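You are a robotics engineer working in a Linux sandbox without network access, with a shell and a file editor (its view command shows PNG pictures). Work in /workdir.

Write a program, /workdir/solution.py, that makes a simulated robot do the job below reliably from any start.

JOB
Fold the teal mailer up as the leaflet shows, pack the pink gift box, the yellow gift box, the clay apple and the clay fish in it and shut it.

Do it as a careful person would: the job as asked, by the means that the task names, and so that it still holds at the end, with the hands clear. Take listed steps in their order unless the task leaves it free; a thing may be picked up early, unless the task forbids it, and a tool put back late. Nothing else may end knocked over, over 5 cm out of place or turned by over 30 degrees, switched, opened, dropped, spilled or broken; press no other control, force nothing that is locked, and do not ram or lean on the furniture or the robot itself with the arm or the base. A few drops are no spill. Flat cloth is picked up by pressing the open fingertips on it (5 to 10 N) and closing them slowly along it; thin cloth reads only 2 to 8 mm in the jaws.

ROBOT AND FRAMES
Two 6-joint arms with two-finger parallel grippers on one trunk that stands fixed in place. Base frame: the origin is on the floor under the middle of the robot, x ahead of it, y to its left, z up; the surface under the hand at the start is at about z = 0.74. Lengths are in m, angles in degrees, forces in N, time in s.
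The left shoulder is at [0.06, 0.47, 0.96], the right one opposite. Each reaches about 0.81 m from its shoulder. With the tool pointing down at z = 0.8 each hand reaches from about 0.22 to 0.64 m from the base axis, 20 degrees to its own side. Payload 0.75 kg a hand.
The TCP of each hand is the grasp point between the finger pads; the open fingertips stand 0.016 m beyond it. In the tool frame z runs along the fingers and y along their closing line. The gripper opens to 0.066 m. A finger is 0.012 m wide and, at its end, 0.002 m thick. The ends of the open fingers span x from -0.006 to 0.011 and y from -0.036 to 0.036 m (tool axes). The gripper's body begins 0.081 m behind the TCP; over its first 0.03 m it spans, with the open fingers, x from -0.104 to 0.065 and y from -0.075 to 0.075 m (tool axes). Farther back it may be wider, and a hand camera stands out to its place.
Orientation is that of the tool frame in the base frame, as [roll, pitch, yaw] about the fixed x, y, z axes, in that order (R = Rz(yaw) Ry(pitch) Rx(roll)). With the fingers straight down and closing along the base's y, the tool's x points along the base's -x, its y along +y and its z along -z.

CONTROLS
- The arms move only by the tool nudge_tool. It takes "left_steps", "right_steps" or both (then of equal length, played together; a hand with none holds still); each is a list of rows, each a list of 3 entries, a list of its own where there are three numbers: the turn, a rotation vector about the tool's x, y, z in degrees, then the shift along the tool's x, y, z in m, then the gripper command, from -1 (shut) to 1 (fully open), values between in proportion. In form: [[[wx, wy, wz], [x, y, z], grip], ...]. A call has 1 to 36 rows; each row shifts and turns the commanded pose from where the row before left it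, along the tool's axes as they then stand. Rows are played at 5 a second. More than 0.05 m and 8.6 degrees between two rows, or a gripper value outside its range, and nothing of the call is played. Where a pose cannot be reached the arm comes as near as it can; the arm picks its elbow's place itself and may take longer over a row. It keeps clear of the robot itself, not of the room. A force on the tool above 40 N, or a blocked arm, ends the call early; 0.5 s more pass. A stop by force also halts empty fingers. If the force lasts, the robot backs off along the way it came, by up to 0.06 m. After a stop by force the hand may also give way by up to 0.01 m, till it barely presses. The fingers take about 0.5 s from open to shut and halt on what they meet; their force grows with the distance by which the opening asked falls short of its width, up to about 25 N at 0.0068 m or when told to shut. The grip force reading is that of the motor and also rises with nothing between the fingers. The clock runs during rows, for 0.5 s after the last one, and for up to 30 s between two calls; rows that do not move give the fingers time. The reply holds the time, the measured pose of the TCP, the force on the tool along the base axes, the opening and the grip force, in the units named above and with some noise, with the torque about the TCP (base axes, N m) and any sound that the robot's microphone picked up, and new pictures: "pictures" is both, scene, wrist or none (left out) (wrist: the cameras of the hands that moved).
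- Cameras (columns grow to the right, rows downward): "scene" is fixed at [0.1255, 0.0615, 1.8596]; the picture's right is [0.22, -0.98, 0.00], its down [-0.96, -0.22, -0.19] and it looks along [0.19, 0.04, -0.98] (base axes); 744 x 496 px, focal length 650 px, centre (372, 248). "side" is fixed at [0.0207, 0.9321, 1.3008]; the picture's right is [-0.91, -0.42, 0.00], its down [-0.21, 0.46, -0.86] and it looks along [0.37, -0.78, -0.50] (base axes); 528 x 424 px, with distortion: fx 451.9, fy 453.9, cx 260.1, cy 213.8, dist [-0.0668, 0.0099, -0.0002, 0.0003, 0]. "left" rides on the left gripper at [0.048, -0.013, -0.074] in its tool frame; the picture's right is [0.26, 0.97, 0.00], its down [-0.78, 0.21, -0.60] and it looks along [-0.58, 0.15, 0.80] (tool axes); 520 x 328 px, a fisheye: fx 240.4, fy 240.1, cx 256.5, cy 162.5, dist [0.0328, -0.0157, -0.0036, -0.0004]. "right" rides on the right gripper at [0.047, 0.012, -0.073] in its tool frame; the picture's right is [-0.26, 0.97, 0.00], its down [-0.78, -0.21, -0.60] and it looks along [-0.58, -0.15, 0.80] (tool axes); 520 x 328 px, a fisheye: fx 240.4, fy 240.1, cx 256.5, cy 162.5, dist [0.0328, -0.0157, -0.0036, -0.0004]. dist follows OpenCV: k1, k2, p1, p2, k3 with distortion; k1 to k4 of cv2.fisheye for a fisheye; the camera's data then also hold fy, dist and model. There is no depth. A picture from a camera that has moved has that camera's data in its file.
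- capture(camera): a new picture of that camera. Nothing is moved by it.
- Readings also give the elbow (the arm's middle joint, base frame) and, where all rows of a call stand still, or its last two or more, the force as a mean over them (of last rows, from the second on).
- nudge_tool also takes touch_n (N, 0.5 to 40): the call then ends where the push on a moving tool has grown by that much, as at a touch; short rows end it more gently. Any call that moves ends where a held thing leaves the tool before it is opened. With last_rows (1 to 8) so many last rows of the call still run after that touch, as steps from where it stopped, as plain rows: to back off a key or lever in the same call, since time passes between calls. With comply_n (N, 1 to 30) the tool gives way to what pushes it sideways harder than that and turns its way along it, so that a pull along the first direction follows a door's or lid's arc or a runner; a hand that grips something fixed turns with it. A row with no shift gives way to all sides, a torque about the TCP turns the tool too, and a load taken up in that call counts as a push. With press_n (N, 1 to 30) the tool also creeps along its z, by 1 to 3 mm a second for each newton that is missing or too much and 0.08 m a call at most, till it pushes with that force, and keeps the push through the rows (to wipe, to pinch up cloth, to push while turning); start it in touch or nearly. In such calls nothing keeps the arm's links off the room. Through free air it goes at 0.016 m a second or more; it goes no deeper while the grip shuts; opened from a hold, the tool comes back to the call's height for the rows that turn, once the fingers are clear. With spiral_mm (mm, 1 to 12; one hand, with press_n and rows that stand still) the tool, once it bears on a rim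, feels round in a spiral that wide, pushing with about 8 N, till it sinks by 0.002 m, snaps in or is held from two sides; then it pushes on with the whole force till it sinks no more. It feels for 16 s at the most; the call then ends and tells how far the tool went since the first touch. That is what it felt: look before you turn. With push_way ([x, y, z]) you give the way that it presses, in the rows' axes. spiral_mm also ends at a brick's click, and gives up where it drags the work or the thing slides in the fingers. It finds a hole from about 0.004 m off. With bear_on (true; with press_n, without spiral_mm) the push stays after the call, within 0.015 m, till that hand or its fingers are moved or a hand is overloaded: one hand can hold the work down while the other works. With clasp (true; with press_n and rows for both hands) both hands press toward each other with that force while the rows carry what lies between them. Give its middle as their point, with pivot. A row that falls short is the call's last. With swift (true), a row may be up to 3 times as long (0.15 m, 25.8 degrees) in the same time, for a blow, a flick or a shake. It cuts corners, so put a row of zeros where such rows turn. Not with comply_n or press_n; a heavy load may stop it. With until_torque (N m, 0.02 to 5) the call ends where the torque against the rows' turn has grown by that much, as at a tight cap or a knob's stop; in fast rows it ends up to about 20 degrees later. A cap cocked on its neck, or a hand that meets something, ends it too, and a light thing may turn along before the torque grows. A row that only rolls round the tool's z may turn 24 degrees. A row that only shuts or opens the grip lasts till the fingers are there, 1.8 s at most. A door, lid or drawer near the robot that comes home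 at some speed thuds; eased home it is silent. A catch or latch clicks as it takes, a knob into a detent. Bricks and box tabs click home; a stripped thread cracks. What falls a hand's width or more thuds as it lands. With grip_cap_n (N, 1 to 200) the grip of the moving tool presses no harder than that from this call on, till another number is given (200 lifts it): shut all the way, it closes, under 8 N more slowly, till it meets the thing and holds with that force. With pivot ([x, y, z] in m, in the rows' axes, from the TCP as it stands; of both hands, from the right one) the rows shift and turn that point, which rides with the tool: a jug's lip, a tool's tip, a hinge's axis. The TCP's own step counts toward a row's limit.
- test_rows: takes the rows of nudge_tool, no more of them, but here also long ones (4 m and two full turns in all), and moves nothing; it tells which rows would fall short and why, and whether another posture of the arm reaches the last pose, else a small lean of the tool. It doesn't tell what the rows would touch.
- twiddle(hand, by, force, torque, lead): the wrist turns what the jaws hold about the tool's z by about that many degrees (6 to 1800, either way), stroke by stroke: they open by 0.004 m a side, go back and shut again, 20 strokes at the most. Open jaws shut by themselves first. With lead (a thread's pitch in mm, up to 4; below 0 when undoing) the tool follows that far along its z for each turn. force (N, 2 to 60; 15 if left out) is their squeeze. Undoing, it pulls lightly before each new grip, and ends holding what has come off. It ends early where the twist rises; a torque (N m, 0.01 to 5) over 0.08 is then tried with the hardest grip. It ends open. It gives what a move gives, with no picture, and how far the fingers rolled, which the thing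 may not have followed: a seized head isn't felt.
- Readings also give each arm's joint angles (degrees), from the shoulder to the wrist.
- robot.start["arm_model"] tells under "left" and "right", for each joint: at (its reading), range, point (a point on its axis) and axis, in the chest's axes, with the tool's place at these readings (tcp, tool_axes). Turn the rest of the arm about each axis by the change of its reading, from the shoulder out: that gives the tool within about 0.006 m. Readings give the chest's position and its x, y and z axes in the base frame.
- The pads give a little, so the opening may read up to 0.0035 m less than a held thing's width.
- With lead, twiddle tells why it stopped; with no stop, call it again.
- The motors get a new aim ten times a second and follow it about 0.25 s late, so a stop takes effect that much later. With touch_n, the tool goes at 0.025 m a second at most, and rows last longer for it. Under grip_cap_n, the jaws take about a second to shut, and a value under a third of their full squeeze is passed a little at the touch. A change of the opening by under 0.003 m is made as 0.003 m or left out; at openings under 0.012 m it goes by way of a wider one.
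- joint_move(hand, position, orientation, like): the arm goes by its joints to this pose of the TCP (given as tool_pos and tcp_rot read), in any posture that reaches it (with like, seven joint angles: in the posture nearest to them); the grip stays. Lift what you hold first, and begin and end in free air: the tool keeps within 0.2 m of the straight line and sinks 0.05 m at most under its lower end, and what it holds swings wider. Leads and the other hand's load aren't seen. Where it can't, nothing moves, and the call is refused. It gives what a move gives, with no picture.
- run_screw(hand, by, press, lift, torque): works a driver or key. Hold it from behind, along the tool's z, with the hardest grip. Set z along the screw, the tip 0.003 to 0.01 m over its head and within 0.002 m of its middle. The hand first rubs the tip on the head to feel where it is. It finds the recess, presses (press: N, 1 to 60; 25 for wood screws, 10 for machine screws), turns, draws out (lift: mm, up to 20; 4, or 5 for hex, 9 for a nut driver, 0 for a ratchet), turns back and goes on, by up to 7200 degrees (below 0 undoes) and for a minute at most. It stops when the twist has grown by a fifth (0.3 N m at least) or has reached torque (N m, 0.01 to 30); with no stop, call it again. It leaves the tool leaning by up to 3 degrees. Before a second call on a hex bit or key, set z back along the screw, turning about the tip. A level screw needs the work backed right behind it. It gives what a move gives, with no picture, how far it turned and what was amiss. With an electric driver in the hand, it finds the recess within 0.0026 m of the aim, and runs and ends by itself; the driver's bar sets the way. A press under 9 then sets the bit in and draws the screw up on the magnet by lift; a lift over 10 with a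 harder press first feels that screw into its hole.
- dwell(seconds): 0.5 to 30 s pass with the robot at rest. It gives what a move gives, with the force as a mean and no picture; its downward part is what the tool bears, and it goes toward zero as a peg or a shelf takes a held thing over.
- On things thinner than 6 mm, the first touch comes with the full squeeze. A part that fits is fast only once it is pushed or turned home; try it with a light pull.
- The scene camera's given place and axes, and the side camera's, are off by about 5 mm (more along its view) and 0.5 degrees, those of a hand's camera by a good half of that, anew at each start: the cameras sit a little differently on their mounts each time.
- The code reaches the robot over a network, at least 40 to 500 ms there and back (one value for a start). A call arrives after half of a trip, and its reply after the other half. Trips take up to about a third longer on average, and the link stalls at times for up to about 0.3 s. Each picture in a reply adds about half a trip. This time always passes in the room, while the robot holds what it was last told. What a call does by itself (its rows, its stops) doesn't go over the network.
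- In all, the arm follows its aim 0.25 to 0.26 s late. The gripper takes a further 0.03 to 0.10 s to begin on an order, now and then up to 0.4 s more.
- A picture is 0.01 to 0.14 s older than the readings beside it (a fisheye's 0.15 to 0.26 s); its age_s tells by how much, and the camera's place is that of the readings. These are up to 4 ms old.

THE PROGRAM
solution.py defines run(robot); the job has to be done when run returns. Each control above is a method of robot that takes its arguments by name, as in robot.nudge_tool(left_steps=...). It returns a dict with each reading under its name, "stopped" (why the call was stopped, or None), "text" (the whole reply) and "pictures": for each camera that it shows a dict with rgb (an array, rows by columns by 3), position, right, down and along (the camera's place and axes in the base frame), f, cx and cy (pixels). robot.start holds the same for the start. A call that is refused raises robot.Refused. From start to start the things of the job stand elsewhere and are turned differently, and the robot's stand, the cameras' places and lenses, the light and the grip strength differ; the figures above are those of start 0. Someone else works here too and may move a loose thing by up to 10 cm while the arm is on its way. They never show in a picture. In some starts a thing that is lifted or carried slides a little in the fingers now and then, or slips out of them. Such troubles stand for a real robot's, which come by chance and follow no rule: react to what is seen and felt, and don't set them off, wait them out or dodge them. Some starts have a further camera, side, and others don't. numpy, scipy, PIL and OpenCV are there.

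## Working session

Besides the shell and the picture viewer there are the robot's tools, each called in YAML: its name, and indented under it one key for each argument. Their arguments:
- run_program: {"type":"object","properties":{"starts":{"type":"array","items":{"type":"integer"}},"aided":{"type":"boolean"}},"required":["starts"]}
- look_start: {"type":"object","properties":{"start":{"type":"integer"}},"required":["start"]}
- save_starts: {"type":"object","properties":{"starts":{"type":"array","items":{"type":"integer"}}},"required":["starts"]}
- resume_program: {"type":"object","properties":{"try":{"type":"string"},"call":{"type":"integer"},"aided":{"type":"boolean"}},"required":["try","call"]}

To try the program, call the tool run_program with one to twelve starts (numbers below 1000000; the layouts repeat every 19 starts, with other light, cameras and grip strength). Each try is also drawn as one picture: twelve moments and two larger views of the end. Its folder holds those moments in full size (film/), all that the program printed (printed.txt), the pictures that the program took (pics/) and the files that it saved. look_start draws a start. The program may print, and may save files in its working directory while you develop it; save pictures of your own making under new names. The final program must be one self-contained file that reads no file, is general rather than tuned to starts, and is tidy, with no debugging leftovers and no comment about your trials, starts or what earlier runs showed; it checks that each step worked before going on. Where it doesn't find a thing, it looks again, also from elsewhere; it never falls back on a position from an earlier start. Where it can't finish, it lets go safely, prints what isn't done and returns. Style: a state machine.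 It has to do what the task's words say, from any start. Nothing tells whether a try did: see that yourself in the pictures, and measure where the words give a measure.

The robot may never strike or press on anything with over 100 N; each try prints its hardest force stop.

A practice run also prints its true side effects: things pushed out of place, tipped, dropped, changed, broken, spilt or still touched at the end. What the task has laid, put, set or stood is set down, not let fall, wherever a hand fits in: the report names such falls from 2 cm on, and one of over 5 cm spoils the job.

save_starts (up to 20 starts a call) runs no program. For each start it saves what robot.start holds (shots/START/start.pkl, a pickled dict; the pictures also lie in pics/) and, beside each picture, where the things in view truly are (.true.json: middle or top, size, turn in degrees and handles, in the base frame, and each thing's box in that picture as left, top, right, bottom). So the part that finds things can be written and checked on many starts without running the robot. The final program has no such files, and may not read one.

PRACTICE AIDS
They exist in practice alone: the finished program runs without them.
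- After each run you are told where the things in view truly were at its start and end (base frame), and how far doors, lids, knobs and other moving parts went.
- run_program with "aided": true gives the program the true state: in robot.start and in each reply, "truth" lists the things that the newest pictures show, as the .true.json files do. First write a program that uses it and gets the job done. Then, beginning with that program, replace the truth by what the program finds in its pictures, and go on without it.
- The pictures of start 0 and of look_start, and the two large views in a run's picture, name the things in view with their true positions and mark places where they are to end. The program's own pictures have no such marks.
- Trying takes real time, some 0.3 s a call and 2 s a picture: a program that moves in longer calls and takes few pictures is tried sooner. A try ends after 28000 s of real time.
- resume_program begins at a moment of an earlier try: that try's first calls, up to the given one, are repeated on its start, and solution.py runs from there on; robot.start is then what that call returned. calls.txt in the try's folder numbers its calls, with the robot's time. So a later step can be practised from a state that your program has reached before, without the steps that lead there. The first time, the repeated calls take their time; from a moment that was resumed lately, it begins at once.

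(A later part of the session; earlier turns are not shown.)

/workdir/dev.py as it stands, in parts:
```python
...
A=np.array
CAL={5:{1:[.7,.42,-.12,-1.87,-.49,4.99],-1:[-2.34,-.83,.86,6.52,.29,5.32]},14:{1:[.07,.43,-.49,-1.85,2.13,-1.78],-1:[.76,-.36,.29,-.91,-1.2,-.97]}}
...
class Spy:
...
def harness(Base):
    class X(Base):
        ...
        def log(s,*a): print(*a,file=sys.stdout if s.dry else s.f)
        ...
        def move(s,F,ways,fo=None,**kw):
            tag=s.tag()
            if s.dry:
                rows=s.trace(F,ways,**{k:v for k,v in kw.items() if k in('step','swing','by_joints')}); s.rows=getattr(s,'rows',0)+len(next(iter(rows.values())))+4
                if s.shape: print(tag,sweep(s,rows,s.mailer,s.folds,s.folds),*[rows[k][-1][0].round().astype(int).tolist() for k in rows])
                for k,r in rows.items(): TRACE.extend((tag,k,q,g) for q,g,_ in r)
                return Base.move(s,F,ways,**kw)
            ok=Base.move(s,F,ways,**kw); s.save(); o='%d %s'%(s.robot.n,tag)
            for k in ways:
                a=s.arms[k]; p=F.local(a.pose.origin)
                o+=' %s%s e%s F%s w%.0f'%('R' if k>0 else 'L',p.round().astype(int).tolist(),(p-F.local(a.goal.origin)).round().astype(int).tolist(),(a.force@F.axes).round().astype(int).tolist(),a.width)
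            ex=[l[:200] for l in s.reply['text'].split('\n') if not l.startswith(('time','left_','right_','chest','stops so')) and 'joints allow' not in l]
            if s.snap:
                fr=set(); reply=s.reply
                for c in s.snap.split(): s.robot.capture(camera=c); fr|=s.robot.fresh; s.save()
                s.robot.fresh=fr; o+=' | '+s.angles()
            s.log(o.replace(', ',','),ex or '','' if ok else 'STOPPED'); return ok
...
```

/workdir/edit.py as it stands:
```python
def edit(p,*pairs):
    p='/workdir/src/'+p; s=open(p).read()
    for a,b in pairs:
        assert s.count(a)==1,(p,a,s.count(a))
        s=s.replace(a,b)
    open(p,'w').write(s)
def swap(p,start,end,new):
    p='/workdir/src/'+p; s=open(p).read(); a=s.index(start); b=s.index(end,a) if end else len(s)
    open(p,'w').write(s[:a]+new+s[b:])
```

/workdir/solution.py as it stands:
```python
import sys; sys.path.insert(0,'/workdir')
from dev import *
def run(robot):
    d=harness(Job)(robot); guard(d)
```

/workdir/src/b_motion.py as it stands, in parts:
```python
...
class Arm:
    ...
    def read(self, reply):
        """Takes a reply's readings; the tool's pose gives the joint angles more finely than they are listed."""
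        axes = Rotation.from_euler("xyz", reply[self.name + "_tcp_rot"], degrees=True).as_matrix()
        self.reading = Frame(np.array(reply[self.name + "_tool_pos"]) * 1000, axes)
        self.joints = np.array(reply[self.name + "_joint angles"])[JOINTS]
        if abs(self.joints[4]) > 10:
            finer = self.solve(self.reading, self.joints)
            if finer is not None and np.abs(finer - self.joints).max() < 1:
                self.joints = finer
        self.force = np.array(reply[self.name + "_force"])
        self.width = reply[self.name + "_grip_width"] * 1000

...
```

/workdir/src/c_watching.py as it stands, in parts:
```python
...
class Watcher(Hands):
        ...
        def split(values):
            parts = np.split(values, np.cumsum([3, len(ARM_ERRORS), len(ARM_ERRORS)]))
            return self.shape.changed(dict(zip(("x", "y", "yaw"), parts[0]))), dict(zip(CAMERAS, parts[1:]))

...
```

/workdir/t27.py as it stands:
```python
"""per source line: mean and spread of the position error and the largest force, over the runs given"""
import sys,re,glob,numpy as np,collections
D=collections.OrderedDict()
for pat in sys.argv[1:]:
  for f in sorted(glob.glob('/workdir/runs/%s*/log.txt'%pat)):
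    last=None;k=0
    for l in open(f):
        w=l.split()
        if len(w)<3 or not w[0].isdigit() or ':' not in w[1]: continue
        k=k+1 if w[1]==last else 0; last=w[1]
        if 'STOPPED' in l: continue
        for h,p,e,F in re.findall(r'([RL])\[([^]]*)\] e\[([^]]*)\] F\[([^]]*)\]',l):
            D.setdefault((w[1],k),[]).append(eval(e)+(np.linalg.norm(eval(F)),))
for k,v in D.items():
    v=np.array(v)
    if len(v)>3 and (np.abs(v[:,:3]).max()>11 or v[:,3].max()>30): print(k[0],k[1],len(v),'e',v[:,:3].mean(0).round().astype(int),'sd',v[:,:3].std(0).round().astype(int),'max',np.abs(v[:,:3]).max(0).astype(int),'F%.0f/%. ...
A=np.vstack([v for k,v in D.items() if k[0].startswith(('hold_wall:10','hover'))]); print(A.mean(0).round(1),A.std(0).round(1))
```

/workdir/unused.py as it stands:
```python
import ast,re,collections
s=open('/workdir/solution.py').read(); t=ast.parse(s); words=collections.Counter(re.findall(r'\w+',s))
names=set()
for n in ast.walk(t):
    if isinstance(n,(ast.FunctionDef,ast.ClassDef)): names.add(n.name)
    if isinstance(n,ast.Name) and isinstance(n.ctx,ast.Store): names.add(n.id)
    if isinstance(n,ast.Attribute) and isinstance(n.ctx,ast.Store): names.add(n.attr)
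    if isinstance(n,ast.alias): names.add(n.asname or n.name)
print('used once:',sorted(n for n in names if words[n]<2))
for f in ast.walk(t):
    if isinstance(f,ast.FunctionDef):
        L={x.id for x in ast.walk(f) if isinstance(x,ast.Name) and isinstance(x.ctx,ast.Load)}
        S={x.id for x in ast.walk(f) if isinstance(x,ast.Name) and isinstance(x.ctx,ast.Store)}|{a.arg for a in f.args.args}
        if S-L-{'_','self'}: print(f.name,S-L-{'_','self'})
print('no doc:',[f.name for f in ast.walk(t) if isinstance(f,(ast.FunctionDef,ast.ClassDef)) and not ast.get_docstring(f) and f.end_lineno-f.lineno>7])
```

```bash
cd /workdir && python3 - <<'EOF'
from edit import *
edit('b_motion.py',("""        self.force = np.array(reply[self.name + "_force"])
""",""))
s=open('dev.py').read(); assert s.count('(a.force@F.axes)')==1; open('dev.py','w').write(s.replace('(a.force@F.axes)',"(A(s.reply[a.name+'_force'])@F.axes)"))
EOF
cat > so <<'EOF'
#!/bin/bash
# so run: only what was out of the ordinary in each start
for r in $(ls -d /workdir/runs/${1}*); do python3 - $r <<'P'
import sys,re,collections
L=open(sys.argv[1]+'/log.txt',errors='ignore').read().split('\n'); C=collections.Counter(); o=[]
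for l in L:
    if '=====' in l:
        st=re.sub(r"<[^>]*>|[(),']| t=\d+| gift box|clay ",'',l.split('===== ')[1]).strip(); C[st]+=1
        if (C[st]>1 and st!='slide_blank') or st.split()[0] in('seat_side','press_lid','fetch_back') or st=='slide_blank' and C[st]>4: o.append(l.split()[0]+':'+st+'#%d'%C[st])
    elif l.startswith('PRINT') or 'Trouble' in l or 'Error' in l: o.append('<'+re.sub(r'; the command.*|was interrupted|PRINT ','',l)[:110]+'>')
cal=[l.split()[3] for l in L if ' CAL ' in l]; mis=max(float(l.split('mis')[1]) for l in L if ' LOOK ' in l)
print(sys.argv[1].split('_')[-1],'DONE' if C['None'] else 'NOT DONE','cal',*cal,'mis',mis,*o)
P
done
EOF
chmod +x so; ./bk; ./so 084
```

```text
next run 86
start11 DONE cal 0.99 mis 0.08 <pack : stopped in row 7 (left hand): the held thing left the tool> 453:find_things#2 455:pack fish#2
start12 DONE cal 0.98 mis 0.04 95:crease_lid#2
start14 DONE cal 0.99 mis 0.06 <park : stopped in row 7 (left hand): the held thing left the tool> 47:find_things#2 49:park apple#2
start15 DONE cal 0.99 mis 0.05
start16 DONE cal 0.98 mis 0.04
start17 DONE cal 0.99 mis 0.06
start18 DONE cal 0.99 mis 0.06
start5 DONE cal 0.99 mis 0.08
start9 DONE cal 0.98 mis 0.05
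```

run_program:
  starts: [21,22,23,24,25,26,27,28,29,30]
  aided: true

```text
start 21: the program ran to its end; ended at 1421 s after 579 calls; force stops 0; side effects: none; picture: runs/086_start21/film.png
truly, at the start (base frame, m): teal mailer middle [0.316, 0.062, 0.741], turned -120.0 degrees; pink gift box middle [0.375, -0.287, 0.749], turned -160.0 degrees; teal mailer inside top [0.32, 0.06, 0.743], turned -120.0 degrees; yellow gift box middle [0.33, -0.212, 0.749], turned 97.0 degrees; clay apple middle [0.475, 0.3, 0.749], turned 95.0 degrees; clay fish middle [0.383, 0.331, 0.75], turned 42.0 degrees; mailer leaflet middle [0.684, 0.281, 0.873], turned -75.0 degrees; teal mailer left inner wall middle [0.41, 0.225, 0.741], turned to 0.0 degrees (shut 90.0, open 0.0); teal mailer right back ear middle [0.334, -0.082, 0.741], turned to 0.0 degrees (shut 90.0, open 0.0); teal mailer left wall top middle [0.394, 0.197, 0.741], turned to 0.0 degrees (shut 90.0, open 0.0); teal mailer right lid wing middle [0.418, -0.116, 0.741], turned to 0.0 degrees (shut 90.0, open 0.0); teal mailer right outer wall middle [0.255, -0.045, 0.741], turned to -0.0 degrees (shut 90.0, open 0.0); teal mailer right wall top middle [0.239, -0.073, 0.741], turned to 0.0 degrees (shut 90.0, open 0.0); teal mailer right inner wall middle [0.223, -0.101, 0.741], turned to 0.0 degrees (shut 90.0, open 0.0); teal mailer left outer wall middle [0.378, 0.169, 0.741], turned to -0.0 degrees (shut 90.0, open 0.0); teal mailer back wall middle [0.393, 0.018, 0.741], turned to -0.0 degrees (shut 90.0, open 0.0)
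truly, at the end (base frame, m): teal mailer middle [0.414, -0.002, 0.741], turned -81.0 degrees; pink gift box middle [0.444, -0.027, 0.752], turned 8.0 degrees; teal mailer inside top [0.417, -0.002, 0.743], turned -81.0 degrees; yellow gift box middle [0.397, -0.032, 0.752], turned -173.0 degrees; clay apple middle [0.437, 0.038, 0.752], turned -8.0 degrees; clay fish middle [0.391, 0.033, 0.753], turned -80.0 degrees; teal mailer left wall top middle [0.399, 0.087, 0.801], turned to 87.6 degrees (shut 90.0, open 0.0); teal mailer right wall top middle [0.428, -0.091, 0.8], turned to 93.4 degrees (shut 90.0, open 0.0); teal mailer left outer wall middle [0.399, 0.09, 0.771], turned to 89.5 degrees (shut 90.0, open 0.0); teal mailer right front ear middle [0.395, -0.097, 0.77], turned to 89.5 degrees (shut 90.0, open 0.0); teal mailer left front ear middle [0.367, 0.081, 0.77], turned to 89.5 degrees (shut 90.0, open 0.0); teal mailer left inner wall middle [0.4, 0.083, 0.772], turned to 91.7 degrees (shut 90.0, open 0.0); teal mailer left back ear middle [0.431, 0.092, 0.769], turned to 89.5 degrees (shut 90.0, open 0.0); teal mailer left lid wing middle [0.402, 0.074, 0.777], turned to 103.2 degrees (shut 90.0, open 0.0); teal mailer right outer wall middle [0.428, -0.095, 0.771], turned to 89.6 degrees (shut 90.0, open 0.0); teal mailer right inner wall middle [0.427, -0.088, 0.771], turned to 86.5 degrees (shut 90.0, open 0.0)
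truly, parts that move: teal mailer left inner wall turns from 90 (shut) to 0 (open) degrees: 0 at the start, 0 to 111.2 on the way, 91.7 at the end; teal mailer right back ear turns from 90 (shut) to 0 (open) degrees: 0 at the start, -1.2 to 151.5 on the way, 89.5 at the end; teal mailer left wall top turns from 90 (shut) to 0 (open) degrees: 0 at the start, 0 to 95.8 on the way, 87.6 at the end; teal mailer right lid wing turns from 90 (shut) to 0 (open) degrees: 0 at the start, -18.5 to 172 on the way, 102.9 at the end; teal mailer right outer wall turns from 90 (shut) to 0 (open) degrees: -0 at the start, -0 to 89.9 on the way, 89.6 at the end; teal mailer right wall top turns from 90 (shut) to 0 (open) degrees: 0 at the start, 0 to 112.3 on the way, 93.4 at the end; teal mailer right inner wall turns from 90 (shut) to 0 (open) degrees: 0 at the start, 0 to 106.9 on the way, 86.5 at the end; teal mailer left outer wall turns from 90 (shut) to 0 (open) degrees: -0 at the start, -0 to 90.4 on the way, 89.5 at the end

start 22: the program ran to its end; ended at 1597 s after 577 calls; force stops 0; side effects: none; picture: runs/086_start22/film.png
truly, at the start (base frame, m): teal mailer middle [0.373, 0.16, 0.741], turned -148.0 degrees; pink gift box middle [0.254, -0.17, 0.749], turned -65.0 degrees; teal mailer inside top [0.375, 0.156, 0.743], turned -148.0 degrees; yellow gift box middle [0.418, -0.205, 0.749], turned 73.0 degrees; clay apple middle [0.268, 0.448, 0.749], turned 15.0 degrees; clay fish middle [0.536, 0.398, 0.75], turned -1.0 degrees; teal mailer left front ear middle [0.427, 0.295, 0.741], turned to -0.0 degrees (shut 90.0, open 0.0); teal mailer right back ear middle [0.32, 0.025, 0.741], turned to 0.0 degrees (shut 90.0, open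 0.0); teal mailer front wall middle [0.327, 0.235, 0.741], turned to 0.0 degrees (shut 90.0, open 0.0); teal mailer right wall top middle [0.241, 0.078, 0.741], turned to 0.0 degrees (shut 90.0, open 0.0); teal mailer right lid wing middle [0.377, -0.045, 0.741], turned to 0.0 degrees (shut 90.0, open 0.0); teal mailer right inner wall middle [0.213, 0.061, 0.741], turned to 0.0 degrees (shut 90.0, open 0.0); teal mailer right outer wall middle [0.269, 0.095, 0.741], turned to -0.0 degrees (shut 90.0, open 0.0); teal mailer left wall top middle [0.506, 0.241, 0.741], turned to 0.0 degrees (shut 90.0, open 0.0); teal mailer left outer wall middle [0.478, 0.224, 0.741], turned to -0.0 degrees (shut 90.0, open 0.0); teal mailer left inner wall middle [0.534, 0.258, 0.741], turned to 0.0 degrees (shut 90.0, open 0.0)
truly, at the end (base frame, m): teal mailer middle [0.414, -0.007, 0.741], turned -81.0 degrees; pink gift box middle [0.446, -0.032, 0.752], turned 8.0 degrees; teal mailer inside top [0.418, -0.006, 0.743], turned -81.0 degrees; yellow gift box middle [0.401, -0.036, 0.752], turned -172.0 degrees; clay apple middle [0.438, 0.034, 0.752], turned -169.0 degrees; clay fish middle [0.39, 0.03, 0.753], turned -82.0 degrees; teal mailer left wall top middle [0.4, 0.082, 0.801], turned to 83.6 degrees (shut 90.0, open 0.0); teal mailer right wall top middle [0.428, -0.096, 0.801], turned to 89.4 degrees (shut 90.0, open 0.0); teal mailer left outer wall middle [0.399, 0.085, 0.771], turned to 89.6 degrees (shut 90.0, open 0.0); teal mailer left inner wall middle [0.4, 0.078, 0.772], turned to 95.6 degrees (shut 90.0, open 0.0); teal mailer left front ear middle [0.367, 0.077, 0.77], turned to 89.5 degrees (shut 90.0, open 0.0); teal mailer left back ear middle [0.432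, 0.087, 0.769], turned to 89.5 degrees (shut 90.0, open 0.0); teal mailer right front ear middle [0.395, -0.101, 0.77], turned to 89.5 degrees (shut 90.0, open 0.0); teal mailer left lid wing middle [0.402, 0.069, 0.777], turned to 103.2 degrees (shut 90.0, open 0.0); teal mailer right outer wall middle [0.428, -0.099, 0.771], turned to 89.5 degrees (shut 90.0, open 0.0); teal mailer right inner wall middle [0.427, -0.092, 0.772], turned to 89.9 degrees (shut 90.0, open 0.0)
truly, parts that move: teal mailer left front ear turns from 90 (shut) to 0 (open) degrees: -0 at the start, -4.6 to 144.1 on the way, 89.5 at the end; teal mailer right back ear turns from 90 (shut) to 0 (open) degrees: 0 at the start, -1.2 to 151.2 on the way, 89.5 at the end; teal mailer front wall turns from 90 (shut) to 0 (open) degrees: 0 at the start, 0 to 136.9 on the way, 89.4 at the end; teal mailer right wall top turns from 90 (shut) to 0 (open) degrees: 0 at the start, 0 to 112.3 on the way, 89.4 at the end; teal mailer right lid wing turns from 90 (shut) to 0 (open) degrees: 0 at the start, -12.3 to 172 on the way, 102.9 at the end; teal mailer right inner wall turns from 90 (shut) to 0 (open) degrees: 0 at the start, 0 to 106.9 on the way, 89.9 at the end; teal mailer right outer wall turns from 90 (shut) to 0 (open) degrees: -0 at the start, -0 to 89.9 on the way, 89.5 at the end; teal mailer left wall top turns from 90 (shut) to 0 (open) degrees: 0 at the start, 0 to 98.3 on the way, 83.6 at the end

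start 23: the program ran to its end; ended at 1457 s after 561 calls; force stops 0; side effects: none; picture: runs/086_start23/film.png
truly, at the start (base frame, m): teal mailer middle [0.306, 0.055, 0.741], turned -96.0 degrees; pink gift box middle [0.261, -0.273, 0.749], turned -41.0 degrees; teal mailer inside top [0.31, 0.054, 0.743], turned -96.0 degrees; yellow gift box middle [0.495, -0.156, 0.749], turned 20.0 degrees; clay apple middle [0.255, 0.459, 0.749], turned -113.0 degrees; clay fish middle [0.429, 0.359, 0.75], turned 60.0 degrees; mailer leaflet middle [0.648, 0.344, 0.873], turned -75.0 degrees; teal mailer left back ear middle [0.404, 0.161, 0.741], turned to 0.0 degrees (shut 90.0, open 0.0); teal mailer left inner wall middle [0.325, 0.242, 0.741], turned to 0.0 degrees (shut 90.0, open 0.0); teal mailer left lid wing middle [0.492, 0.14, 0.741], turned to 0.0 degrees (shut 90.0, open 0.0); teal mailer left wall top middle [0.322, 0.21, 0.741], turned to 0.0 degrees (shut 90.0, open 0.0); teal mailer left outer wall middle [0.318, 0.177, 0.741], turned to -0.0 degrees (shut 90.0, open 0.0); teal mailer right outer wall middle [0.294, -0.068, 0.741], turned to -0.0 degrees (shut 90.0, open 0.0); teal mailer right wall top middle [0.29, -0.101, 0.741], turned to 0.0 degrees (shut 90.0, open 0.0); teal mailer right inner wall middle [0.287, -0.133, 0.741], turned to 0.0 degrees (shut 90.0, open 0.0); teal mailer right front ear middle [0.208, -0.052, 0.741], turned to -0.0 degrees (shut 90.0, open 0.0)
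truly, at the end (base frame, m): teal mailer middle [0.411, -0.003, 0.741], turned -82.0 degrees; pink gift box middle [0.443, -0.03, 0.752], turned -172.0 degrees; teal mailer inside top [0.415, -0.002, 0.743], turned -82.0 degrees; yellow gift box middle [0.396, -0.034, 0.752], turned 8.0 degrees; clay apple middle [0.436, 0.039, 0.752], turned 70.0 degrees; clay fish middle [0.387, 0.034, 0.753], turned -81.0 degrees; teal mailer left wall top middle [0.397, 0.087, 0.801], turned to 85.9 degrees (shut 90.0, open 0.0); teal mailer right wall top middle [0.424, -0.092, 0.8], turned to 90.8 degrees (shut 90.0, open 0.0); teal mailer right front ear middle [0.391, -0.097, 0.77], turned to 89.5 degrees (shut 90.0, open 0.0); teal mailer left outer wall middle [0.397, 0.09, 0.771], turned to 89.5 degrees (shut 90.0, open 0.0); teal mailer left front ear middle [0.365, 0.082, 0.77], turned to 89.5 degrees (shut 90.0, open 0.0); teal mailer left inner wall middle [0.398, 0.083, 0.772], turned to 93.4 degrees (shut 90.0, open 0.0); teal mailer right outer wall middle [0.424, -0.095, 0.771], turned to 89.5 degrees (shut 90.0, open 0.0); teal mailer left back ear middle [0.429, 0.091, 0.769], turned to 89.5 degrees (shut 90.0, open 0.0); teal mailer left lid wing middle [0.4, 0.074, 0.777], turned to 103.2 degrees (shut 90.0, open 0.0); teal mailer right inner wall middle [0.423, -0.088, 0.771], turned to 88.5 degrees (shut 90.0, open 0.0)
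truly, parts that move: teal mailer left back ear turns from 90 (shut) to 0 (open) degrees: 0 at the start, -6.1 to 153.6 on the way, 89.5 at the end; teal mailer left inner wall turns from 90 (shut) to 0 (open) degrees: 0 at the start, 0 to 110.2 on the way, 93.4 at the end; teal mailer left lid wing turns from 90 (shut) to 0 (open) degrees: 0 at the start, -4.9 to 172 on the way, 103.2 at the end; teal mailer left wall top turns from 90 (shut) to 0 (open) degrees: 0 at the start, 0 to 97.2 on the way, 85.9 at the end; teal mailer left outer wall turns from 90 (shut) to 0 (open) degrees: -0 at the start, -0 to 90.4 on the way, 89.5 at the end; teal mailer right outer wall turns from 90 (shut) to 0 (open) degrees: -0 at the start, -0 to 90 on the way, 89.5 at the end; teal mailer right wall top turns from 90 (shut) to 0 (open) degrees: 0 at the start, 0 to 110.3 on the way, 90.8 at the end; teal mailer right inner wall turns from 90 (shut) to 0 (open) degrees: 0 at the start, 0 to 110.7 on the way, 88.5 at the end

start 24: the program ran to its end; ended at 1434 s after 579 calls; force stops 0; side effects: none; picture: runs/086_start24/film.png
truly, at the start (base frame, m): teal mailer middle [0.337, 0.062, 0.741], turned -95.0 degrees; pink gift box middle [0.441, -0.215, 0.749], turned 115.0 degrees; teal mailer inside top [0.341, 0.062, 0.743], turned -95.0 degrees; yellow gift box middle [0.326, -0.275, 0.749], turned -135.0 degrees; clay apple middle [0.236, 0.359, 0.749], turned 95.0 degrees; clay fish middle [0.346, 0.36, 0.75], turned -124.0 degrees; teal mailer left wall top middle [0.35, 0.218, 0.741], turned to 0.0 degrees (shut 90.0, open 0.0); teal mailer left inner wall middle [0.353, 0.25, 0.741], turned to 0.0 degrees (shut 90.0, open 0.0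); teal mailer right outer wall middle [0.326, -0.06, 0.741], turned to -0.0 degrees (shut 90.0, open 0.0); teal mailer left outer wall middle [0.347, 0.185, 0.741], turned to -0.0 degrees (shut 90.0, open 0.0); teal mailer right wall top middle [0.323, -0.093, 0.741], turned to 0.0 degrees (shut 90.0, open 0.0); teal mailer right inner wall middle [0.321, -0.125, 0.741], turned to 0.0 degrees (shut 90.0, open 0.0); teal mailer right back ear middle [0.414, -0.061, 0.741], turned to 0.0 degrees (shut 90.0, open 0.0); teal mailer left front ear middle [0.26, 0.185, 0.741], turned to -0.0 degrees (shut 90.0, open 0.0); teal mailer left back ear middle [0.433, 0.171, 0.741], turned to 0.0 degrees (shut 90.0, open 0.0); teal mailer right front ear middle [0.24, -0.046, 0.741], turned to -0.0 degrees (shut 90.0, open 0.0)
truly, at the end (base frame, m): teal mailer middle [0.41, 0.006, 0.741], turned -82.0 degrees; pink gift box middle [0.438, -0.024, 0.752], turned -172.0 degrees; teal mailer inside top [0.414, 0.006, 0.743], turned -82.0 degrees; yellow gift box middle [0.391, -0.026, 0.752], turned 7.0 degrees; clay apple middle [0.439, 0.047, 0.752], turned -49.0 degrees; clay fish middle [0.383, 0.044, 0.753], turned 95.0 degrees; teal mailer left wall top middle [0.398, 0.095, 0.801], turned to 85.5 degrees (shut 90.0, open 0.0); teal mailer right wall top middle [0.423, -0.083, 0.8], turned to 94.6 degrees (shut 90.0, open 0.0); teal mailer left outer wall middle [0.397, 0.098, 0.771], turned to 89.5 degrees (shut 90.0, open 0.0); teal mailer right front ear middle [0.391, -0.088, 0.77], turned to 89.5 degrees (shut 90.0, open 0.0); teal mailer left front ear middle [0.365, 0.09, 0.77], turned to 89.5 degrees (shut 90.0, open 0.0); teal mailer left inner wall middle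 [0.398, 0.091, 0.772], turned to 93.8 degrees (shut 90.0, open 0.0); teal mailer left back ear middle [0.43, 0.1, 0.769], turned to 89.5 degrees (shut 90.0, open 0.0); teal mailer left lid wing middle [0.4, 0.082, 0.777], turned to 103.2 degrees (shut 90.0, open 0.0); teal mailer right outer wall middle [0.424, -0.087, 0.771], turned to 89.6 degrees (shut 90.0, open 0.0); teal mailer right inner wall middle [0.423, -0.08, 0.771], turned to 85.3 degrees (shut 90.0, open 0.0)
truly, parts that move: teal mailer left wall top turns from 90 (shut) to 0 (open) degrees: 0 at the start, 0 to 96.6 on the way, 85.5 at the end; teal mailer left inner wall turns from 90 (shut) to 0 (open) degrees: 0 at the start, 0 to 110.6 on the way, 93.8 at the end; teal mailer right outer wall turns from 90 (shut) to 0 (open) degrees: -0 at the start, -0 to 90 on the way, 89.6 at the end; teal mailer left outer wall turns from 90 (shut) to 0 (open) degrees: -0 at the start, -0 to 90.4 on the way, 89.5 at the end; teal mailer right wall top turns from 90 (shut) to 0 (open) degrees: 0 at the start, 0 to 113.6 on the way, 94.6 at the end; teal mailer right inner wall turns from 90 (shut) to 0 (open) degrees: 0 at the start, 0 to 110.4 on the way, 85.3 at the end; teal mailer right back ear turns from 90 (shut) to 0 (open) degrees: 0 at the start, -1.2 to 150 on the way, 89.5 at the end; teal mailer left front ear turns from 90 (shut) to 0 (open) degrees: -0 at the start, -0 to 143.1 on the way, 89.5 at the end

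start 25: the program ran to its end; ended at 1409 s after 566 calls; force stops 0; side effects: none; picture: runs/086_start25/film.png
truly, at the start (base frame, m): teal mailer middle [0.36, 0.018, 0.741], turned -139.0 degrees; pink gift box middle [0.324, -0.384, 0.749], turned 55.0 degrees; teal mailer inside top [0.362, 0.015, 0.743], turned -139.0 degrees; yellow gift box middle [0.267, -0.26, 0.749], turned 118.0 degrees; clay apple middle [0.24, 0.298, 0.749], turned 139.0 degrees; clay fish middle [0.27, 0.205, 0.75], turned -94.0 degrees; teal mailer right lid wing middle [0.397, -0.183, 0.741], turned to 0.0 degrees (shut 90.0, open 0.0); teal mailer right back ear middle [0.329, -0.123, 0.741], turned to 0.0 degrees (shut 90.0, open 0.0); teal mailer lid middle [0.475, -0.114, 0.741], turned to -0.0 degrees (shut 90.0, open 0.0); teal mailer front wall middle [0.302, 0.085, 0.741], turned to 0.0 degrees (shut 90.0, open 0.0); teal mailer back wall middle [0.418, -0.048, 0.741], turned to -0.0 degrees (shut 90.0, open 0.0); teal mailer left front ear middle [0.39, 0.16, 0.741], turned to -0.0 degrees (shut 90.0, open 0.0); teal mailer tuck flap middle [0.529, -0.177, 0.741], turned to -0.0 degrees (shut 90.0, open 0.0); teal mailer right outer wall middle [0.267, -0.062, 0.741], turned to -0.0 degrees (shut 90.0, open 0.0); teal mailer right wall top middle [0.242, -0.084, 0.741], turned to 0.0 degrees (shut 90.0, open 0.0); teal mailer left outer wall middle [0.453, 0.099, 0.741], turned to -0.0 degrees (shut 90.0, open 0.0)
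truly, at the end (base frame, m): teal mailer middle [0.404, -0.001, 0.741], turned -83.0 degrees; pink gift box middle [0.435, -0.028, 0.752], turned -172.0 degrees; teal mailer inside top [0.408, 0.0, 0.743], turned -83.0 degrees; yellow gift box middle [0.388, -0.029, 0.752], turned 7.0 degrees; clay apple middle [0.435, 0.041, 0.752], turned -16.0 degrees; clay fish middle [0.384, 0.036, 0.753], turned 95.0 degrees; teal mailer left wall top middle [0.392, 0.089, 0.801], turned to 87.8 degrees (shut 90.0, open 0.0); teal mailer right wall top middle [0.415, -0.09, 0.801], turned to 90.0 degrees (shut 90.0, open 0.0); teal mailer left outer wall middle [0.392, 0.092, 0.771], turned to 89.5 degrees (shut 90.0, open 0.0); teal mailer right front ear middle [0.383, -0.094, 0.77], turned to 89.5 degrees (shut 90.0, open 0.0); teal mailer left front ear middle [0.359, 0.084, 0.77], turned to 89.5 degrees (shut 90.0, open 0.0); teal mailer left inner wall middle [0.393, 0.085, 0.772], turned to 91.5 degrees (shut 90.0, open 0.0); teal mailer left back ear middle [0.424, 0.093, 0.769], turned to 89.5 degrees (shut 90.0, open 0.0); teal mailer right outer wall middle [0.416, -0.093, 0.771], turned to 89.5 degrees (shut 90.0, open 0.0); teal mailer left lid wing middle [0.394, 0.076, 0.777], turned to 103.2 degrees (shut 90.0, open 0.0); teal mailer right inner wall middle [0.415, -0.086, 0.771], turned to 89.3 degrees (shut 90.0, open 0.0)
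truly, parts that move: teal mailer right lid wing turns from 90 (shut) to 0 (open) degrees: 0 at the start, -14.4 to 172 on the way, 102.8 at the end; teal mailer right back ear turns from 90 (shut) to 0 (open) degrees: 0 at the start, -1.1 to 149.1 on the way, 89.5 at the end; teal mailer lid turns from 90 (shut) to 0 (open) degrees: -0 at the start, -25.7 to 91.5 on the way, 91.5 at the end; teal mailer front wall turns from 90 (shut) to 0 (open) degrees: 0 at the start, 0 to 142.2 on the way, 89.4 at the end; teal mailer back wall turns from 90 (shut) to 0 (open) degrees: -0 at the start, -0.4 to 91.3 on the way, 90.8 at the end; teal mailer left front ear turns from 90 (shut) to 0 (open) degrees: -0 at the start, -16.7 to 144.4 on the way, 89.5 at the end; teal mailer tuck flap turns from 90 (shut) to 0 (open) degrees: -0 at the start, -0.6 to 115.7 on the way, 88 at the end; teal mailer right outer wall turns from 90 (shut) to 0 (open) degrees: -0 at the start, -0 to 90 on the way, 89.5 at the end

start 26: the program ran to its end; ended at 1390 s after 575 calls; force stops 0; side effects: none; picture: runs/086_start26/film.png
truly, at the start (base frame, m): teal mailer middle [0.31, -0.048, 0.741], turned -111.0 degrees; pink gift box middle [0.247, -0.35, 0.749], turned -124.0 degrees; teal mailer inside top [0.314, -0.049, 0.743], turned -111.0 degrees; yellow gift box middle [0.395, -0.297, 0.749], turned -45.0 degrees; clay apple middle [0.239, 0.18, 0.749], turned 50.0 degrees; clay fish middle [0.266, 0.28, 0.75], turned -119.0 degrees; teal mailer left wall top middle [0.367, 0.097, 0.741], turned to 0.0 degrees (shut 90.0, open 0.0); teal mailer left outer wall middle [0.355, 0.067, 0.741], turned to -0.0 degrees (shut 90.0, open 0.0); teal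 mailer left inner wall middle [0.379, 0.127, 0.741], turned to 0.0 degrees (shut 90.0, open 0.0); teal mailer right back ear middle [0.349, -0.188, 0.741], turned to 0.0 degrees (shut 90.0, open 0.0); teal mailer left front ear middle [0.271, 0.092, 0.741], turned to -0.0 degrees (shut 90.0, open 0.0); teal mailer right lid wing middle [0.437, -0.209, 0.741], turned to 0.0 degrees (shut 90.0, open 0.0); teal mailer right outer wall middle [0.265, -0.162, 0.741], turned to -0.0 degrees (shut 90.0, open 0.0); teal mailer right wall top middle [0.253, -0.193, 0.741], turned to 0.0 degrees (shut 90.0, open 0.0); teal mailer left back ear middle [0.434, 0.028, 0.741], turned to 0.0 degrees (shut 90.0, open 0.0); teal mailer right inner wall middle [0.242, -0.223, 0.741], turned to 0.0 degrees (shut 90.0, open 0.0)
truly, at the end (base frame, m): teal mailer middle [0.41, 0.001, 0.741], turned -81.0 degrees; pink gift box middle [0.443, -0.025, 0.752], turned 9.0 degrees; teal mailer inside top [0.414, 0.001, 0.743], turned -81.0 degrees; yellow gift box middle [0.398, -0.028, 0.752], turned 8.0 degrees; clay apple middle [0.437, 0.041, 0.752], turned -107.0 degrees; clay fish middle [0.387, 0.035, 0.753], turned 94.0 degrees; teal mailer left wall top middle [0.396, 0.09, 0.801], turned to 89.7 degrees (shut 90.0, open 0.0); teal mailer right wall top middle [0.425, -0.088, 0.801], turned to 87.7 degrees (shut 90.0, open 0.0); teal mailer left outer wall middle [0.395, 0.093, 0.771], turned to 89.5 degrees (shut 90.0, open 0.0); teal mailer left inner wall middle [0.396, 0.086, 0.772], turned to 89.6 degrees (shut 90.0, open 0.0); teal mailer left front ear middle [0.363, 0.084, 0.77], turned to 89.5 degrees (shut 90.0, open 0.0); teal mailer right front ear middle [0.392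, -0.094, 0.77], turned to 89.5 degrees (shut 90.0, open 0.0); teal mailer left back ear middle [0.428, 0.095, 0.769], turned to 89.5 degrees (shut 90.0, open 0.0); teal mailer left lid wing middle [0.398, 0.077, 0.777], turned to 103.2 degrees (shut 90.0, open 0.0); teal mailer right outer wall middle [0.426, -0.092, 0.771], turned to 89.5 degrees (shut 90.0, open 0.0); teal mailer right inner wall middle [0.424, -0.085, 0.772], turned to 91.6 degrees (shut 90.0, open 0.0)
truly, parts that move: teal mailer left wall top turns from 90 (shut) to 0 (open) degrees: 0 at the start, 0 to 101.8 on the way, 89.7 at the end; teal mailer left outer wall turns from 90 (shut) to 0 (open) degrees: -0 at the start, -0.1 to 90.1 on the way, 89.5 at the end; teal mailer left inner wall turns from 90 (shut) to 0 (open) degrees: 0 at the start, 0 to 111.1 on the way, 89.6 at the end; teal mailer right back ear turns from 90 (shut) to 0 (open) degrees: 0 at the start, -1.2 to 151.8 on the way, 89.5 at the end; teal mailer left front ear turns from 90 (shut) to 0 (open) degrees: -0 at the start, -14.6 to 143.2 on the way, 89.5 at the end; teal mailer right lid wing turns from 90 (shut) to 0 (open) degrees: 0 at the start, -15.5 to 172 on the way, 102.7 at the end; teal mailer right outer wall turns from 90 (shut) to 0 (open) degrees: -0 at the start, -0 to 90 on the way, 89.5 at the end; teal mailer right wall top turns from 90 (shut) to 0 (open) degrees: 0 at the start, 0 to 111.3 on the way, 87.7 at the end

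start 27: the program ran to its end; ended at 1718 s after 617 calls; force stops 0; side effects: none; picture: runs/086_start27/film.png
truly, at the start (base frame, m): teal mailer middle [0.415, -0.021, 0.741], turned -23.0 degrees; pink gift box middle [0.422, -0.298, 0.749], turned 158.0 degrees; teal mailer inside top [0.416, -0.018, 0.743], turned -23.0 degrees; yellow gift box middle [0.63, -0.2, 0.749], turned 81.0 degrees; clay apple middle [0.31, 0.287, 0.749], turned -110.0 degrees; clay fish middle [0.316, 0.164, 0.75], turned -129.0 degrees; teal mailer front wall middle [0.38, -0.102, 0.741], turned to 0.0 degrees (shut 90.0, open 0.0); teal mailer right front ear middle [0.488, -0.147, 0.741], turned to -0.0 degrees (shut 90.0, open 0.0); teal mailer left front ear middle [0.274, -0.056, 0.741], turned to -0.0 degrees (shut 90.0, open 0.0); teal mailer left back ear middle [0.342, 0.104, 0.741], turned to 0.0 degrees (shut 90.0, open 0.0); teal mailer left lid wing middle [0.388, 0.182, 0.741], turned to 0.0 degrees (shut 90.0, open 0.0); teal mailer right outer wall middle [0.528, -0.069, 0.741], turned to -0.0 degrees (shut 90.0, open 0.0); teal mailer left wall top middle [0.271, 0.04, 0.741], turned to -0.0 degrees (shut 90.0, open 0.0); teal mailer left outer wall middle [0.302, 0.027, 0.741], turned to -0.0 degrees (shut 90.0, open 0.0); teal mailer right wall top middle [0.558, -0.082, 0.741], turned to 0.0 degrees (shut 90.0, open 0.0); teal mailer left inner wall middle [0.242, 0.052, 0.741], turned to -0.0 degrees (shut 90.0, open 0.0)
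truly, at the end (base frame, m): teal mailer middle [0.394, -0.001, 0.741], turned -79.0 degrees; pink gift box middle [0.43, -0.029, 0.752], turned -170.0 degrees; teal mailer inside top [0.398, 0.0, 0.743], turned -79.0 degrees; yellow gift box middle [0.384, -0.033, 0.752], turned -170.0 degrees; clay apple middle [0.419, 0.037, 0.752], turned 136.0 degrees; clay fish middle [0.372, 0.031, 0.753], turned 97.0 degrees; teal mailer left wall top middle [0.376, 0.087, 0.801], turned to 86.7 degrees (shut 90.0, open 0.0); teal mailer right wall top middle [0.411, -0.09, 0.801], turned to 85.7 degrees (shut 90.0, open 0.0); teal mailer left outer wall middle [0.375, 0.091, 0.771], turned to 89.5 degrees (shut 90.0, open 0.0); teal mailer left back ear middle [0.408, 0.094, 0.769], turned to 89.5 degrees (shut 90.0, open 0.0); teal mailer left inner wall middle [0.377, 0.084, 0.772], turned to 92.6 degrees (shut 90.0, open 0.0); teal mailer left lid wing middle [0.379, 0.075, 0.777], turned to 103.2 degrees (shut 90.0, open 0.0); teal mailer right front ear middle [0.379, -0.096, 0.77], turned to 89.5 degrees (shut 90.0, open 0.0); teal mailer left front ear middle [0.343, 0.081, 0.77], turned to 89.5 degrees (shut 90.0, open 0.0); teal mailer right outer wall middle [0.412, -0.093, 0.771], turned to 89.5 degrees (shut 90.0, open 0.0); teal mailer right inner wall middle [0.411, -0.086, 0.772], turned to 93.6 degrees (shut 90.0, open 0.0)
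truly, parts that move: teal mailer front wall turns from 90 (shut) to 0 (open) degrees: 0 at the start, 0 to 137.5 on the way, 89.4 at the end; teal mailer right front ear turns from 90 (shut) to 0 (open) degrees: -0 at the start, -5.8 to 146.2 on the way, 89.5 at the end; teal mailer left front ear turns from 90 (shut) to 0 (open) degrees: -0 at the start, -5.8 to 146.1 on the way, 89.5 at the end; teal mailer left back ear turns from 90 (shut) to 0 (open) degrees: 0 at the start, -6.8 to 148.9 on the way, 89.5 at the end; teal mailer left lid wing turns from 90 (shut) to 0 (open) degrees: 0 at the start, -8.3 to 172 on the way, 103.2 at the end; teal mailer right outer wall turns from 90 (shut) to 0 (open) degrees: -0 at the start, -0 to 89.9 on the way, 89.5 at the end; teal mailer left wall top turns from 90 (shut) to 0 (open) degrees: -0 at the start, -0 to 106.6 on the way, 86.7 at the end; teal mailer left outer wall turns from 90 (shut) to 0 (open) degrees: -0 at the start, -0.1 to 90.4 on the way, 89.5 at the end

start 28: the program ran to its end; ended at 1539 s after 623 calls; force stops 0; side effects: none; picture: runs/086_start28/film.png
truly, at the start (base frame, m): teal mailer middle [0.38, -0.007, 0.741], turned 170.0 degrees; pink gift box middle [0.381, -0.416, 0.749], turned -94.0 degrees; teal mailer inside top [0.38, -0.011, 0.743], turned 170.0 degrees; yellow gift box middle [0.562, -0.183, 0.749], turned -11.0 degrees; clay apple middle [0.405, 0.289, 0.749], turned -147.0 degrees; clay fish middle [0.532, 0.198, 0.75], turned -173.0 degrees; teal mailer right front ear middle [0.281, 0.098, 0.741], turned to -0.0 degrees (shut 90.0, open 0.0); teal mailer front wall middle [0.395, 0.079, 0.741], turned to 0.0 degrees (shut 90.0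, open 0.0); teal mailer lid middle [0.35, -0.18, 0.741], turned to -0.0 degrees (shut 90.0, open 0.0); teal mailer tuck flap middle [0.336, -0.262, 0.741], turned to -0.0 degrees (shut 90.0, open 0.0); teal mailer left lid wing middle [0.452, -0.199, 0.741], turned to 0.0 degrees (shut 90.0, open 0.0); teal mailer right outer wall middle [0.259, 0.013, 0.741], turned to -0.0 degrees (shut 90.0, open 0.0); teal mailer back wall middle [0.365, -0.095, 0.741], turned to -0.0 degrees (shut 90.0, open 0.0); teal mailer right wall top middle [0.227, 0.019, 0.741], turned to -0.0 degrees (shut 90.0, open 0.0); teal mailer right lid wing middle [0.248, -0.164, 0.741], turned to 0.0 degrees (shut 90.0, open 0.0); teal mailer right inner wall middle [0.195, 0.025, 0.741], turned to -0.0 degrees (shut 90.0, open 0.0)
truly, at the end (base frame, m): teal mailer middle [0.403, 0.0, 0.741], turned -80.0 degrees; pink gift box middle [0.445, -0.029, 0.752], turned 10.0 degrees; teal mailer inside top [0.407, 0.0, 0.743], turned -80.0 degrees; yellow gift box middle [0.398, -0.029, 0.752], turned 11.0 degrees; clay apple middle [0.43, 0.042, 0.752], turned 93.0 degrees; clay fish middle [0.38, 0.036, 0.753], turned 96.0 degrees; teal mailer left wall top middle [0.388, 0.089, 0.801], turned to 89.8 degrees (shut 90.0, open 0.0); teal mailer right wall top middle [0.419, -0.089, 0.8], turned to 91.5 degrees (shut 90.0, open 0.0); teal mailer left outer wall middle [0.387, 0.092, 0.771], turned to 89.5 degrees (shut 90.0, open 0.0); teal mailer left inner wall middle [0.388, 0.085, 0.772], turned to 89.5 degrees (shut 90.0, open 0.0); teal mailer left back ear middle [0.42, 0.094, 0.769], turned to 89.5 degrees (shut 90.0, open 0.0); teal mailer left front ear middle [0.355, 0.083, 0.77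], turned to 89.5 degrees (shut 90.0, open 0.0); teal mailer left lid wing middle [0.39, 0.076, 0.777], turned to 103.1 degrees (shut 90.0, open 0.0); teal mailer right front ear middle [0.386, -0.095, 0.77], turned to 89.5 degrees (shut 90.0, open 0.0); teal mailer right outer wall middle [0.419, -0.092, 0.771], turned to 89.5 degrees (shut 90.0, open 0.0); teal mailer right inner wall middle [0.418, -0.085, 0.771], turned to 88.0 degrees (shut 90.0, open 0.0)
truly, parts that move: teal mailer right front ear turns from 90 (shut) to 0 (open) degrees: -0 at the start, -0.2 to 141.8 on the way, 89.5 at the end; teal mailer front wall turns from 90 (shut) to 0 (open) degrees: 0 at the start, 0 to 133.8 on the way, 89.4 at the end; teal mailer lid turns from 90 (shut) to 0 (open) degrees: -0 at the start, -23.8 to 91.5 on the way, 91.5 at the end; teal mailer tuck flap turns from 90 (shut) to 0 (open) degrees: -0 at the start, -0 to 115.7 on the way, 88.1 at the end; teal mailer left lid wing turns from 90 (shut) to 0 (open) degrees: 0 at the start, -5.5 to 172 on the way, 103.1 at the end; teal mailer right outer wall turns from 90 (shut) to 0 (open) degrees: -0 at the start, -0 to 89.9 on the way, 89.5 at the end; teal mailer back wall turns from 90 (shut) to 0 (open) degrees: -0 at the start, -0.4 to 91.3 on the way, 90.9 at the end; teal mailer right wall top turns from 90 (shut) to 0 (open) degrees: -0 at the start, -0 to 110.3 on the way, 91.5 at the end

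start 29: the program ran to its end; ended at 1367 s after 543 calls; force stops 0; side effects: none; picture: runs/086_start29/film.png
truly, at the start (base frame, m): teal mailer middle [0.314, -0.118, 0.741], turned -111.0 degrees; pink gift box middle [0.31, -0.484, 0.749], turned -121.0 degrees; teal mailer inside top [0.318, -0.119, 0.743], turned -111.0 degrees; yellow gift box middle [0.462, -0.36, 0.749], turned -48.0 degrees; clay apple middle [0.441, 0.187, 0.749], turned 59.0 degrees; clay fish middle [0.343, 0.286, 0.75], turned 96.0 degrees; teal mailer left wall top middle [0.37, 0.028, 0.741], turned to 0.0 degrees (shut 90.0, open 0.0); teal mailer left inner wall middle [0.382, 0.058, 0.741], turned to 0.0 degrees (shut 90.0, open 0.0); teal mailer left outer wall middle [0.359, -0.003, 0.741], turned to -0.0 degrees (shut 90.0, open 0.0); teal mailer left front ear middle [0.275, 0.022, 0.741], turned to -0.0 degrees (shut 90.0, open 0.0); teal mailer right lid wing middle [0.441, -0.278, 0.741], turned to 0.0 degrees (shut 90.0, open 0.0); teal mailer left back ear middle [0.437, -0.041, 0.741], turned to 0.0 degrees (shut 90.0, open 0.0); teal mailer right back ear middle [0.353, -0.257, 0.741], turned to 0.0 degrees (shut 90.0, open 0.0); teal mailer front wall middle [0.232, -0.086, 0.741], turned to 0.0 degrees (shut 90.0, open 0.0); teal mailer lid middle [0.478, -0.181, 0.741], turned to -0.0 degrees (shut 90.0, open 0.0); teal mailer tuck flap middle [0.555, -0.211, 0.741], turned to -0.0 degrees (shut 90.0, open 0.0)
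truly, at the end (base frame, m): teal mailer middle [0.406, 0.005, 0.741], turned -80.0 degrees; pink gift box middle [0.441, -0.023, 0.752], turned 11.0 degrees; teal mailer inside top [0.41, 0.005, 0.743], turned -80.0 degrees; yellow gift box middle [0.391, -0.027, 0.752], turned 10.0 degrees; clay apple middle [0.432, 0.044, 0.752], turned -37.0 degrees; clay fish middle [0.384, 0.038, 0.753], turned -83.0 degrees; teal mailer left wall top middle [0.39, 0.093, 0.801], turned to 89.6 degrees (shut 90.0, open 0.0); teal mailer right wall top middle [0.422, -0.084, 0.801], turned to 86.4 degrees (shut 90.0, open 0.0); teal mailer left outer wall middle [0.39, 0.097, 0.771], turned to 89.5 degrees (shut 90.0, open 0.0); teal mailer left inner wall middle [0.391, 0.09, 0.772], turned to 89.7 degrees (shut 90.0, open 0.0); teal mailer left back ear middle [0.422, 0.099, 0.769], turned to 89.5 degrees (shut 90.0, open 0.0); teal mailer left front ear middle [0.358, 0.087, 0.77], turned to 89.5 degrees (shut 90.0, open 0.0); teal mailer left lid wing middle [0.393, 0.08, 0.777], turned to 103.2 degrees (shut 90.0, open 0.0); teal mailer right outer wall middle [0.423, -0.087, 0.771], turned to 89.5 degrees (shut 90.0, open 0.0); teal mailer right inner wall middle [0.422, -0.08, 0.772], turned to 92.9 degrees (shut 90.0, open 0.0); teal mailer right lid wing middle [0.421, -0.071, 0.777], turned to 102.5 degrees (shut 90.0, open 0.0)
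truly, parts that move: teal mailer left wall top turns from 90 (shut) to 0 (open) degrees: 0 at the start, 0 to 100.7 on the way, 89.6 at the end; teal mailer left inner wall turns from 90 (shut) to 0 (open) degrees: 0 at the start, 0 to 110.6 on the way, 89.7 at the end; teal mailer left outer wall turns from 90 (shut) to 0 (open) degrees: -0 at the start, -0.1 to 90.4 on the way, 89.5 at the end; teal mailer left front ear turns from 90 (shut) to 0 (open) degrees: -0 at the start, -7.3 to 144.6 on the way, 89.5 at the end; teal mailer right lid wing turns from 90 (shut) to 0 (open) degrees: 0 at the start, -15.8 to 172 on the way, 102.5 at the end; teal mailer left back ear turns from 90 (shut) to 0 (open) degrees: 0 at the start, -6 to 155.4 on the way, 89.5 at the end; teal mailer right back ear turns from 90 (shut) to 0 (open) degrees: 0 at the start, -1.2 to 151.3 on the way, 89.5 at the end; teal mailer front wall turns from 90 (shut) to 0 (open) degrees: 0 at the start, 0 to 138.3 on the way, 89.4 at the end

start 30: the program ran to its end; ended at 1380 s after 556 calls; force stops 0; side effects: none; picture: runs/086_start30/film.png
truly, at the start (base frame, m): teal mailer middle [0.336, 0.018, 0.741], turned -90.0 degrees; pink gift box middle [0.486, -0.183, 0.749], turned -158.0 degrees; teal mailer inside top [0.34, 0.018, 0.743], turned -90.0 degrees; yellow gift box middle [0.285, -0.314, 0.749], turned -114.0 degrees; clay apple middle [0.384, 0.279, 0.749], turned 60.0 degrees; clay fish middle [0.42, 0.376, 0.75], turned 0.0 degrees; teal mailer left inner wall middle [0.335, 0.206, 0.741], turned to 0.0 degrees (shut 90.0, open 0.0); teal mailer left wall top middle [0.335, 0.174, 0.741], turned to 0.0 degrees (shut 90.0, open 0.0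); teal mailer right outer wall middle [0.337, -0.105, 0.741], turned to -0.0 degrees (shut 90.0, open 0.0); teal mailer left back ear middle [0.423, 0.135, 0.741], turned to 0.0 degrees (shut 90.0, open 0.0); teal mailer right wall top middle [0.337, -0.138, 0.741], turned to 0.0 degrees (shut 90.0, open 0.0); teal mailer left outer wall middle [0.335, 0.141, 0.741], turned to -0.0 degrees (shut 90.0, open 0.0); teal mailer right back ear middle [0.424, -0.098, 0.741], turned to 0.0 degrees (shut 90.0, open 0.0); teal mailer right inner wall middle [0.337, -0.17, 0.741], turned to 0.0 degrees (shut 90.0, open 0.0); teal mailer right front ear middle [0.249, -0.098, 0.741], turned to -0.0 degrees (shut 90.0, open 0.0); teal mailer left lid wing middle [0.512, 0.123, 0.741], turned to 0.0 degrees (shut 90.0, open 0.0)
truly, at the end (base frame, m): teal mailer middle [0.414, -0.004, 0.741], turned -79.0 degrees; pink gift box middle [0.444, -0.029, 0.752], turned -169.0 degrees; teal mailer inside top [0.418, -0.003, 0.743], turned -79.0 degrees; yellow gift box middle [0.399, -0.033, 0.752], turned 10.0 degrees; clay apple middle [0.439, 0.035, 0.752], turned -77.0 degrees; clay fish middle [0.391, 0.029, 0.753], turned -81.0 degrees; teal mailer left wall top middle [0.397, 0.085, 0.801], turned to 84.1 degrees (shut 90.0, open 0.0); teal mailer right wall top middle [0.431, -0.092, 0.8], turned to 93.0 degrees (shut 90.0, open 0.0); teal mailer left outer wall middle [0.397, 0.088, 0.771], turned to 89.6 degrees (shut 90.0, open 0.0); teal mailer right front ear middle [0.399, -0.098, 0.77], turned to 89.5 degrees (shut 90.0, open 0.0); teal mailer left inner wall middle [0.398, 0.081, 0.772], turned to 95.2 degrees (shut 90.0, open 0.0); teal mailer left front ear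 middle [0.365, 0.079, 0.77], turned to 89.5 degrees (shut 90.0, open 0.0); teal mailer left back ear middle [0.429, 0.091, 0.769], turned to 89.5 degrees (shut 90.0, open 0.0); teal mailer left lid wing middle [0.4, 0.072, 0.777], turned to 103.2 degrees (shut 90.0, open 0.0); teal mailer right outer wall middle [0.432, -0.095, 0.771], turned to 89.5 degrees (shut 90.0, open 0.0); teal mailer right inner wall middle [0.431, -0.088, 0.771], turned to 86.3 degrees (shut 90.0, open 0.0)
truly, parts that move: teal mailer left inner wall turns from 90 (shut) to 0 (open) degrees: 0 at the start, 0 to 110.4 on the way, 95.2 at the end; teal mailer left wall top turns from 90 (shut) to 0 (open) degrees: 0 at the start, 0 to 98.2 on the way, 84.1 at the end; teal mailer right outer wall turns from 90 (shut) to 0 (open) degrees: -0 at the start, -0 to 90.3 on the way, 89.5 at the end; teal mailer left back ear turns from 90 (shut) to 0 (open) degrees: 0 at the start, -5.5 to 151.4 on the way, 89.5 at the end; teal mailer right wall top turns from 90 (shut) to 0 (open) degrees: 0 at the start, 0 to 112.3 on the way, 93 at the end; teal mailer left outer wall turns from 90 (shut) to 0 (open) degrees: -0 at the start, -0 to 90.4 on the way, 89.6 at the end; teal mailer right back ear turns from 90 (shut) to 0 (open) degrees: 0 at the start, -1.2 to 152.4 on the way, 89.5 at the end; teal mailer right inner wall turns from 90 (shut) to 0 (open) degrees: 0 at the start, 0 to 109 on the way, 86.3 at the end
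```

```bash
cd /workdir; ./so 086; python3 t27.py 086
```

```text
start21 DONE cal 0.98 mis 0.15
start22 DONE cal 0.98 mis 0.05 <pack : the yellow gift box is not in the fingers> 415:find_things#2 417:pack yellow#2
start23 DONE cal 0.99 mis 0.08
start24 DONE cal 0.98 mis 0.07 <park : the clay fish is not in the fingers> 43:find_things#2
start25 DONE cal 0.98 mis 0.11
start26 DONE cal 0.99 mis 0.1
start27 DONE cal 0.99 mis 0.04 <park : the yellow gift box is not in the fingers> 73:find_things#2 75:park yellow#2 245:fold_ears 1#2
start28 DONE cal 0.98 mis 0.04 <park : stopped in row 7 (left hand): the held thing left the tool> 61:find_things#2 63:park fish#2 <park : stopped in row 10 (left hand): the held thing left the tool> 82:find_things#3 84:park fish#3
start29 DONE cal 0.98 mis 0.08
start30 DONE cal 0.99 mis 0.03
slide_blan:197 0 50 e [4 0 1] sd [8 7 2] max [25 17  4] F10/16
crease_lid:142 0 10 e [ 0 -5 -6] sd [4 3 1] max [13 13  8] F6/13
raise_fron:195 0 10 e [-3 -8  2] sd [2 2 2] max [ 6 12  5] F15/20
fold_ears:228 0 42 e [1 4 0] sd [5 2 2] max [12 16  5] F3/9
bend_side:271 0 20 e [ 2 -4  4] sd [4 2 5] max [10  7 12] F14/21
[ 0.1  0.  -0.8  5.3] [1.8 1.5 1.4 5.9]
```

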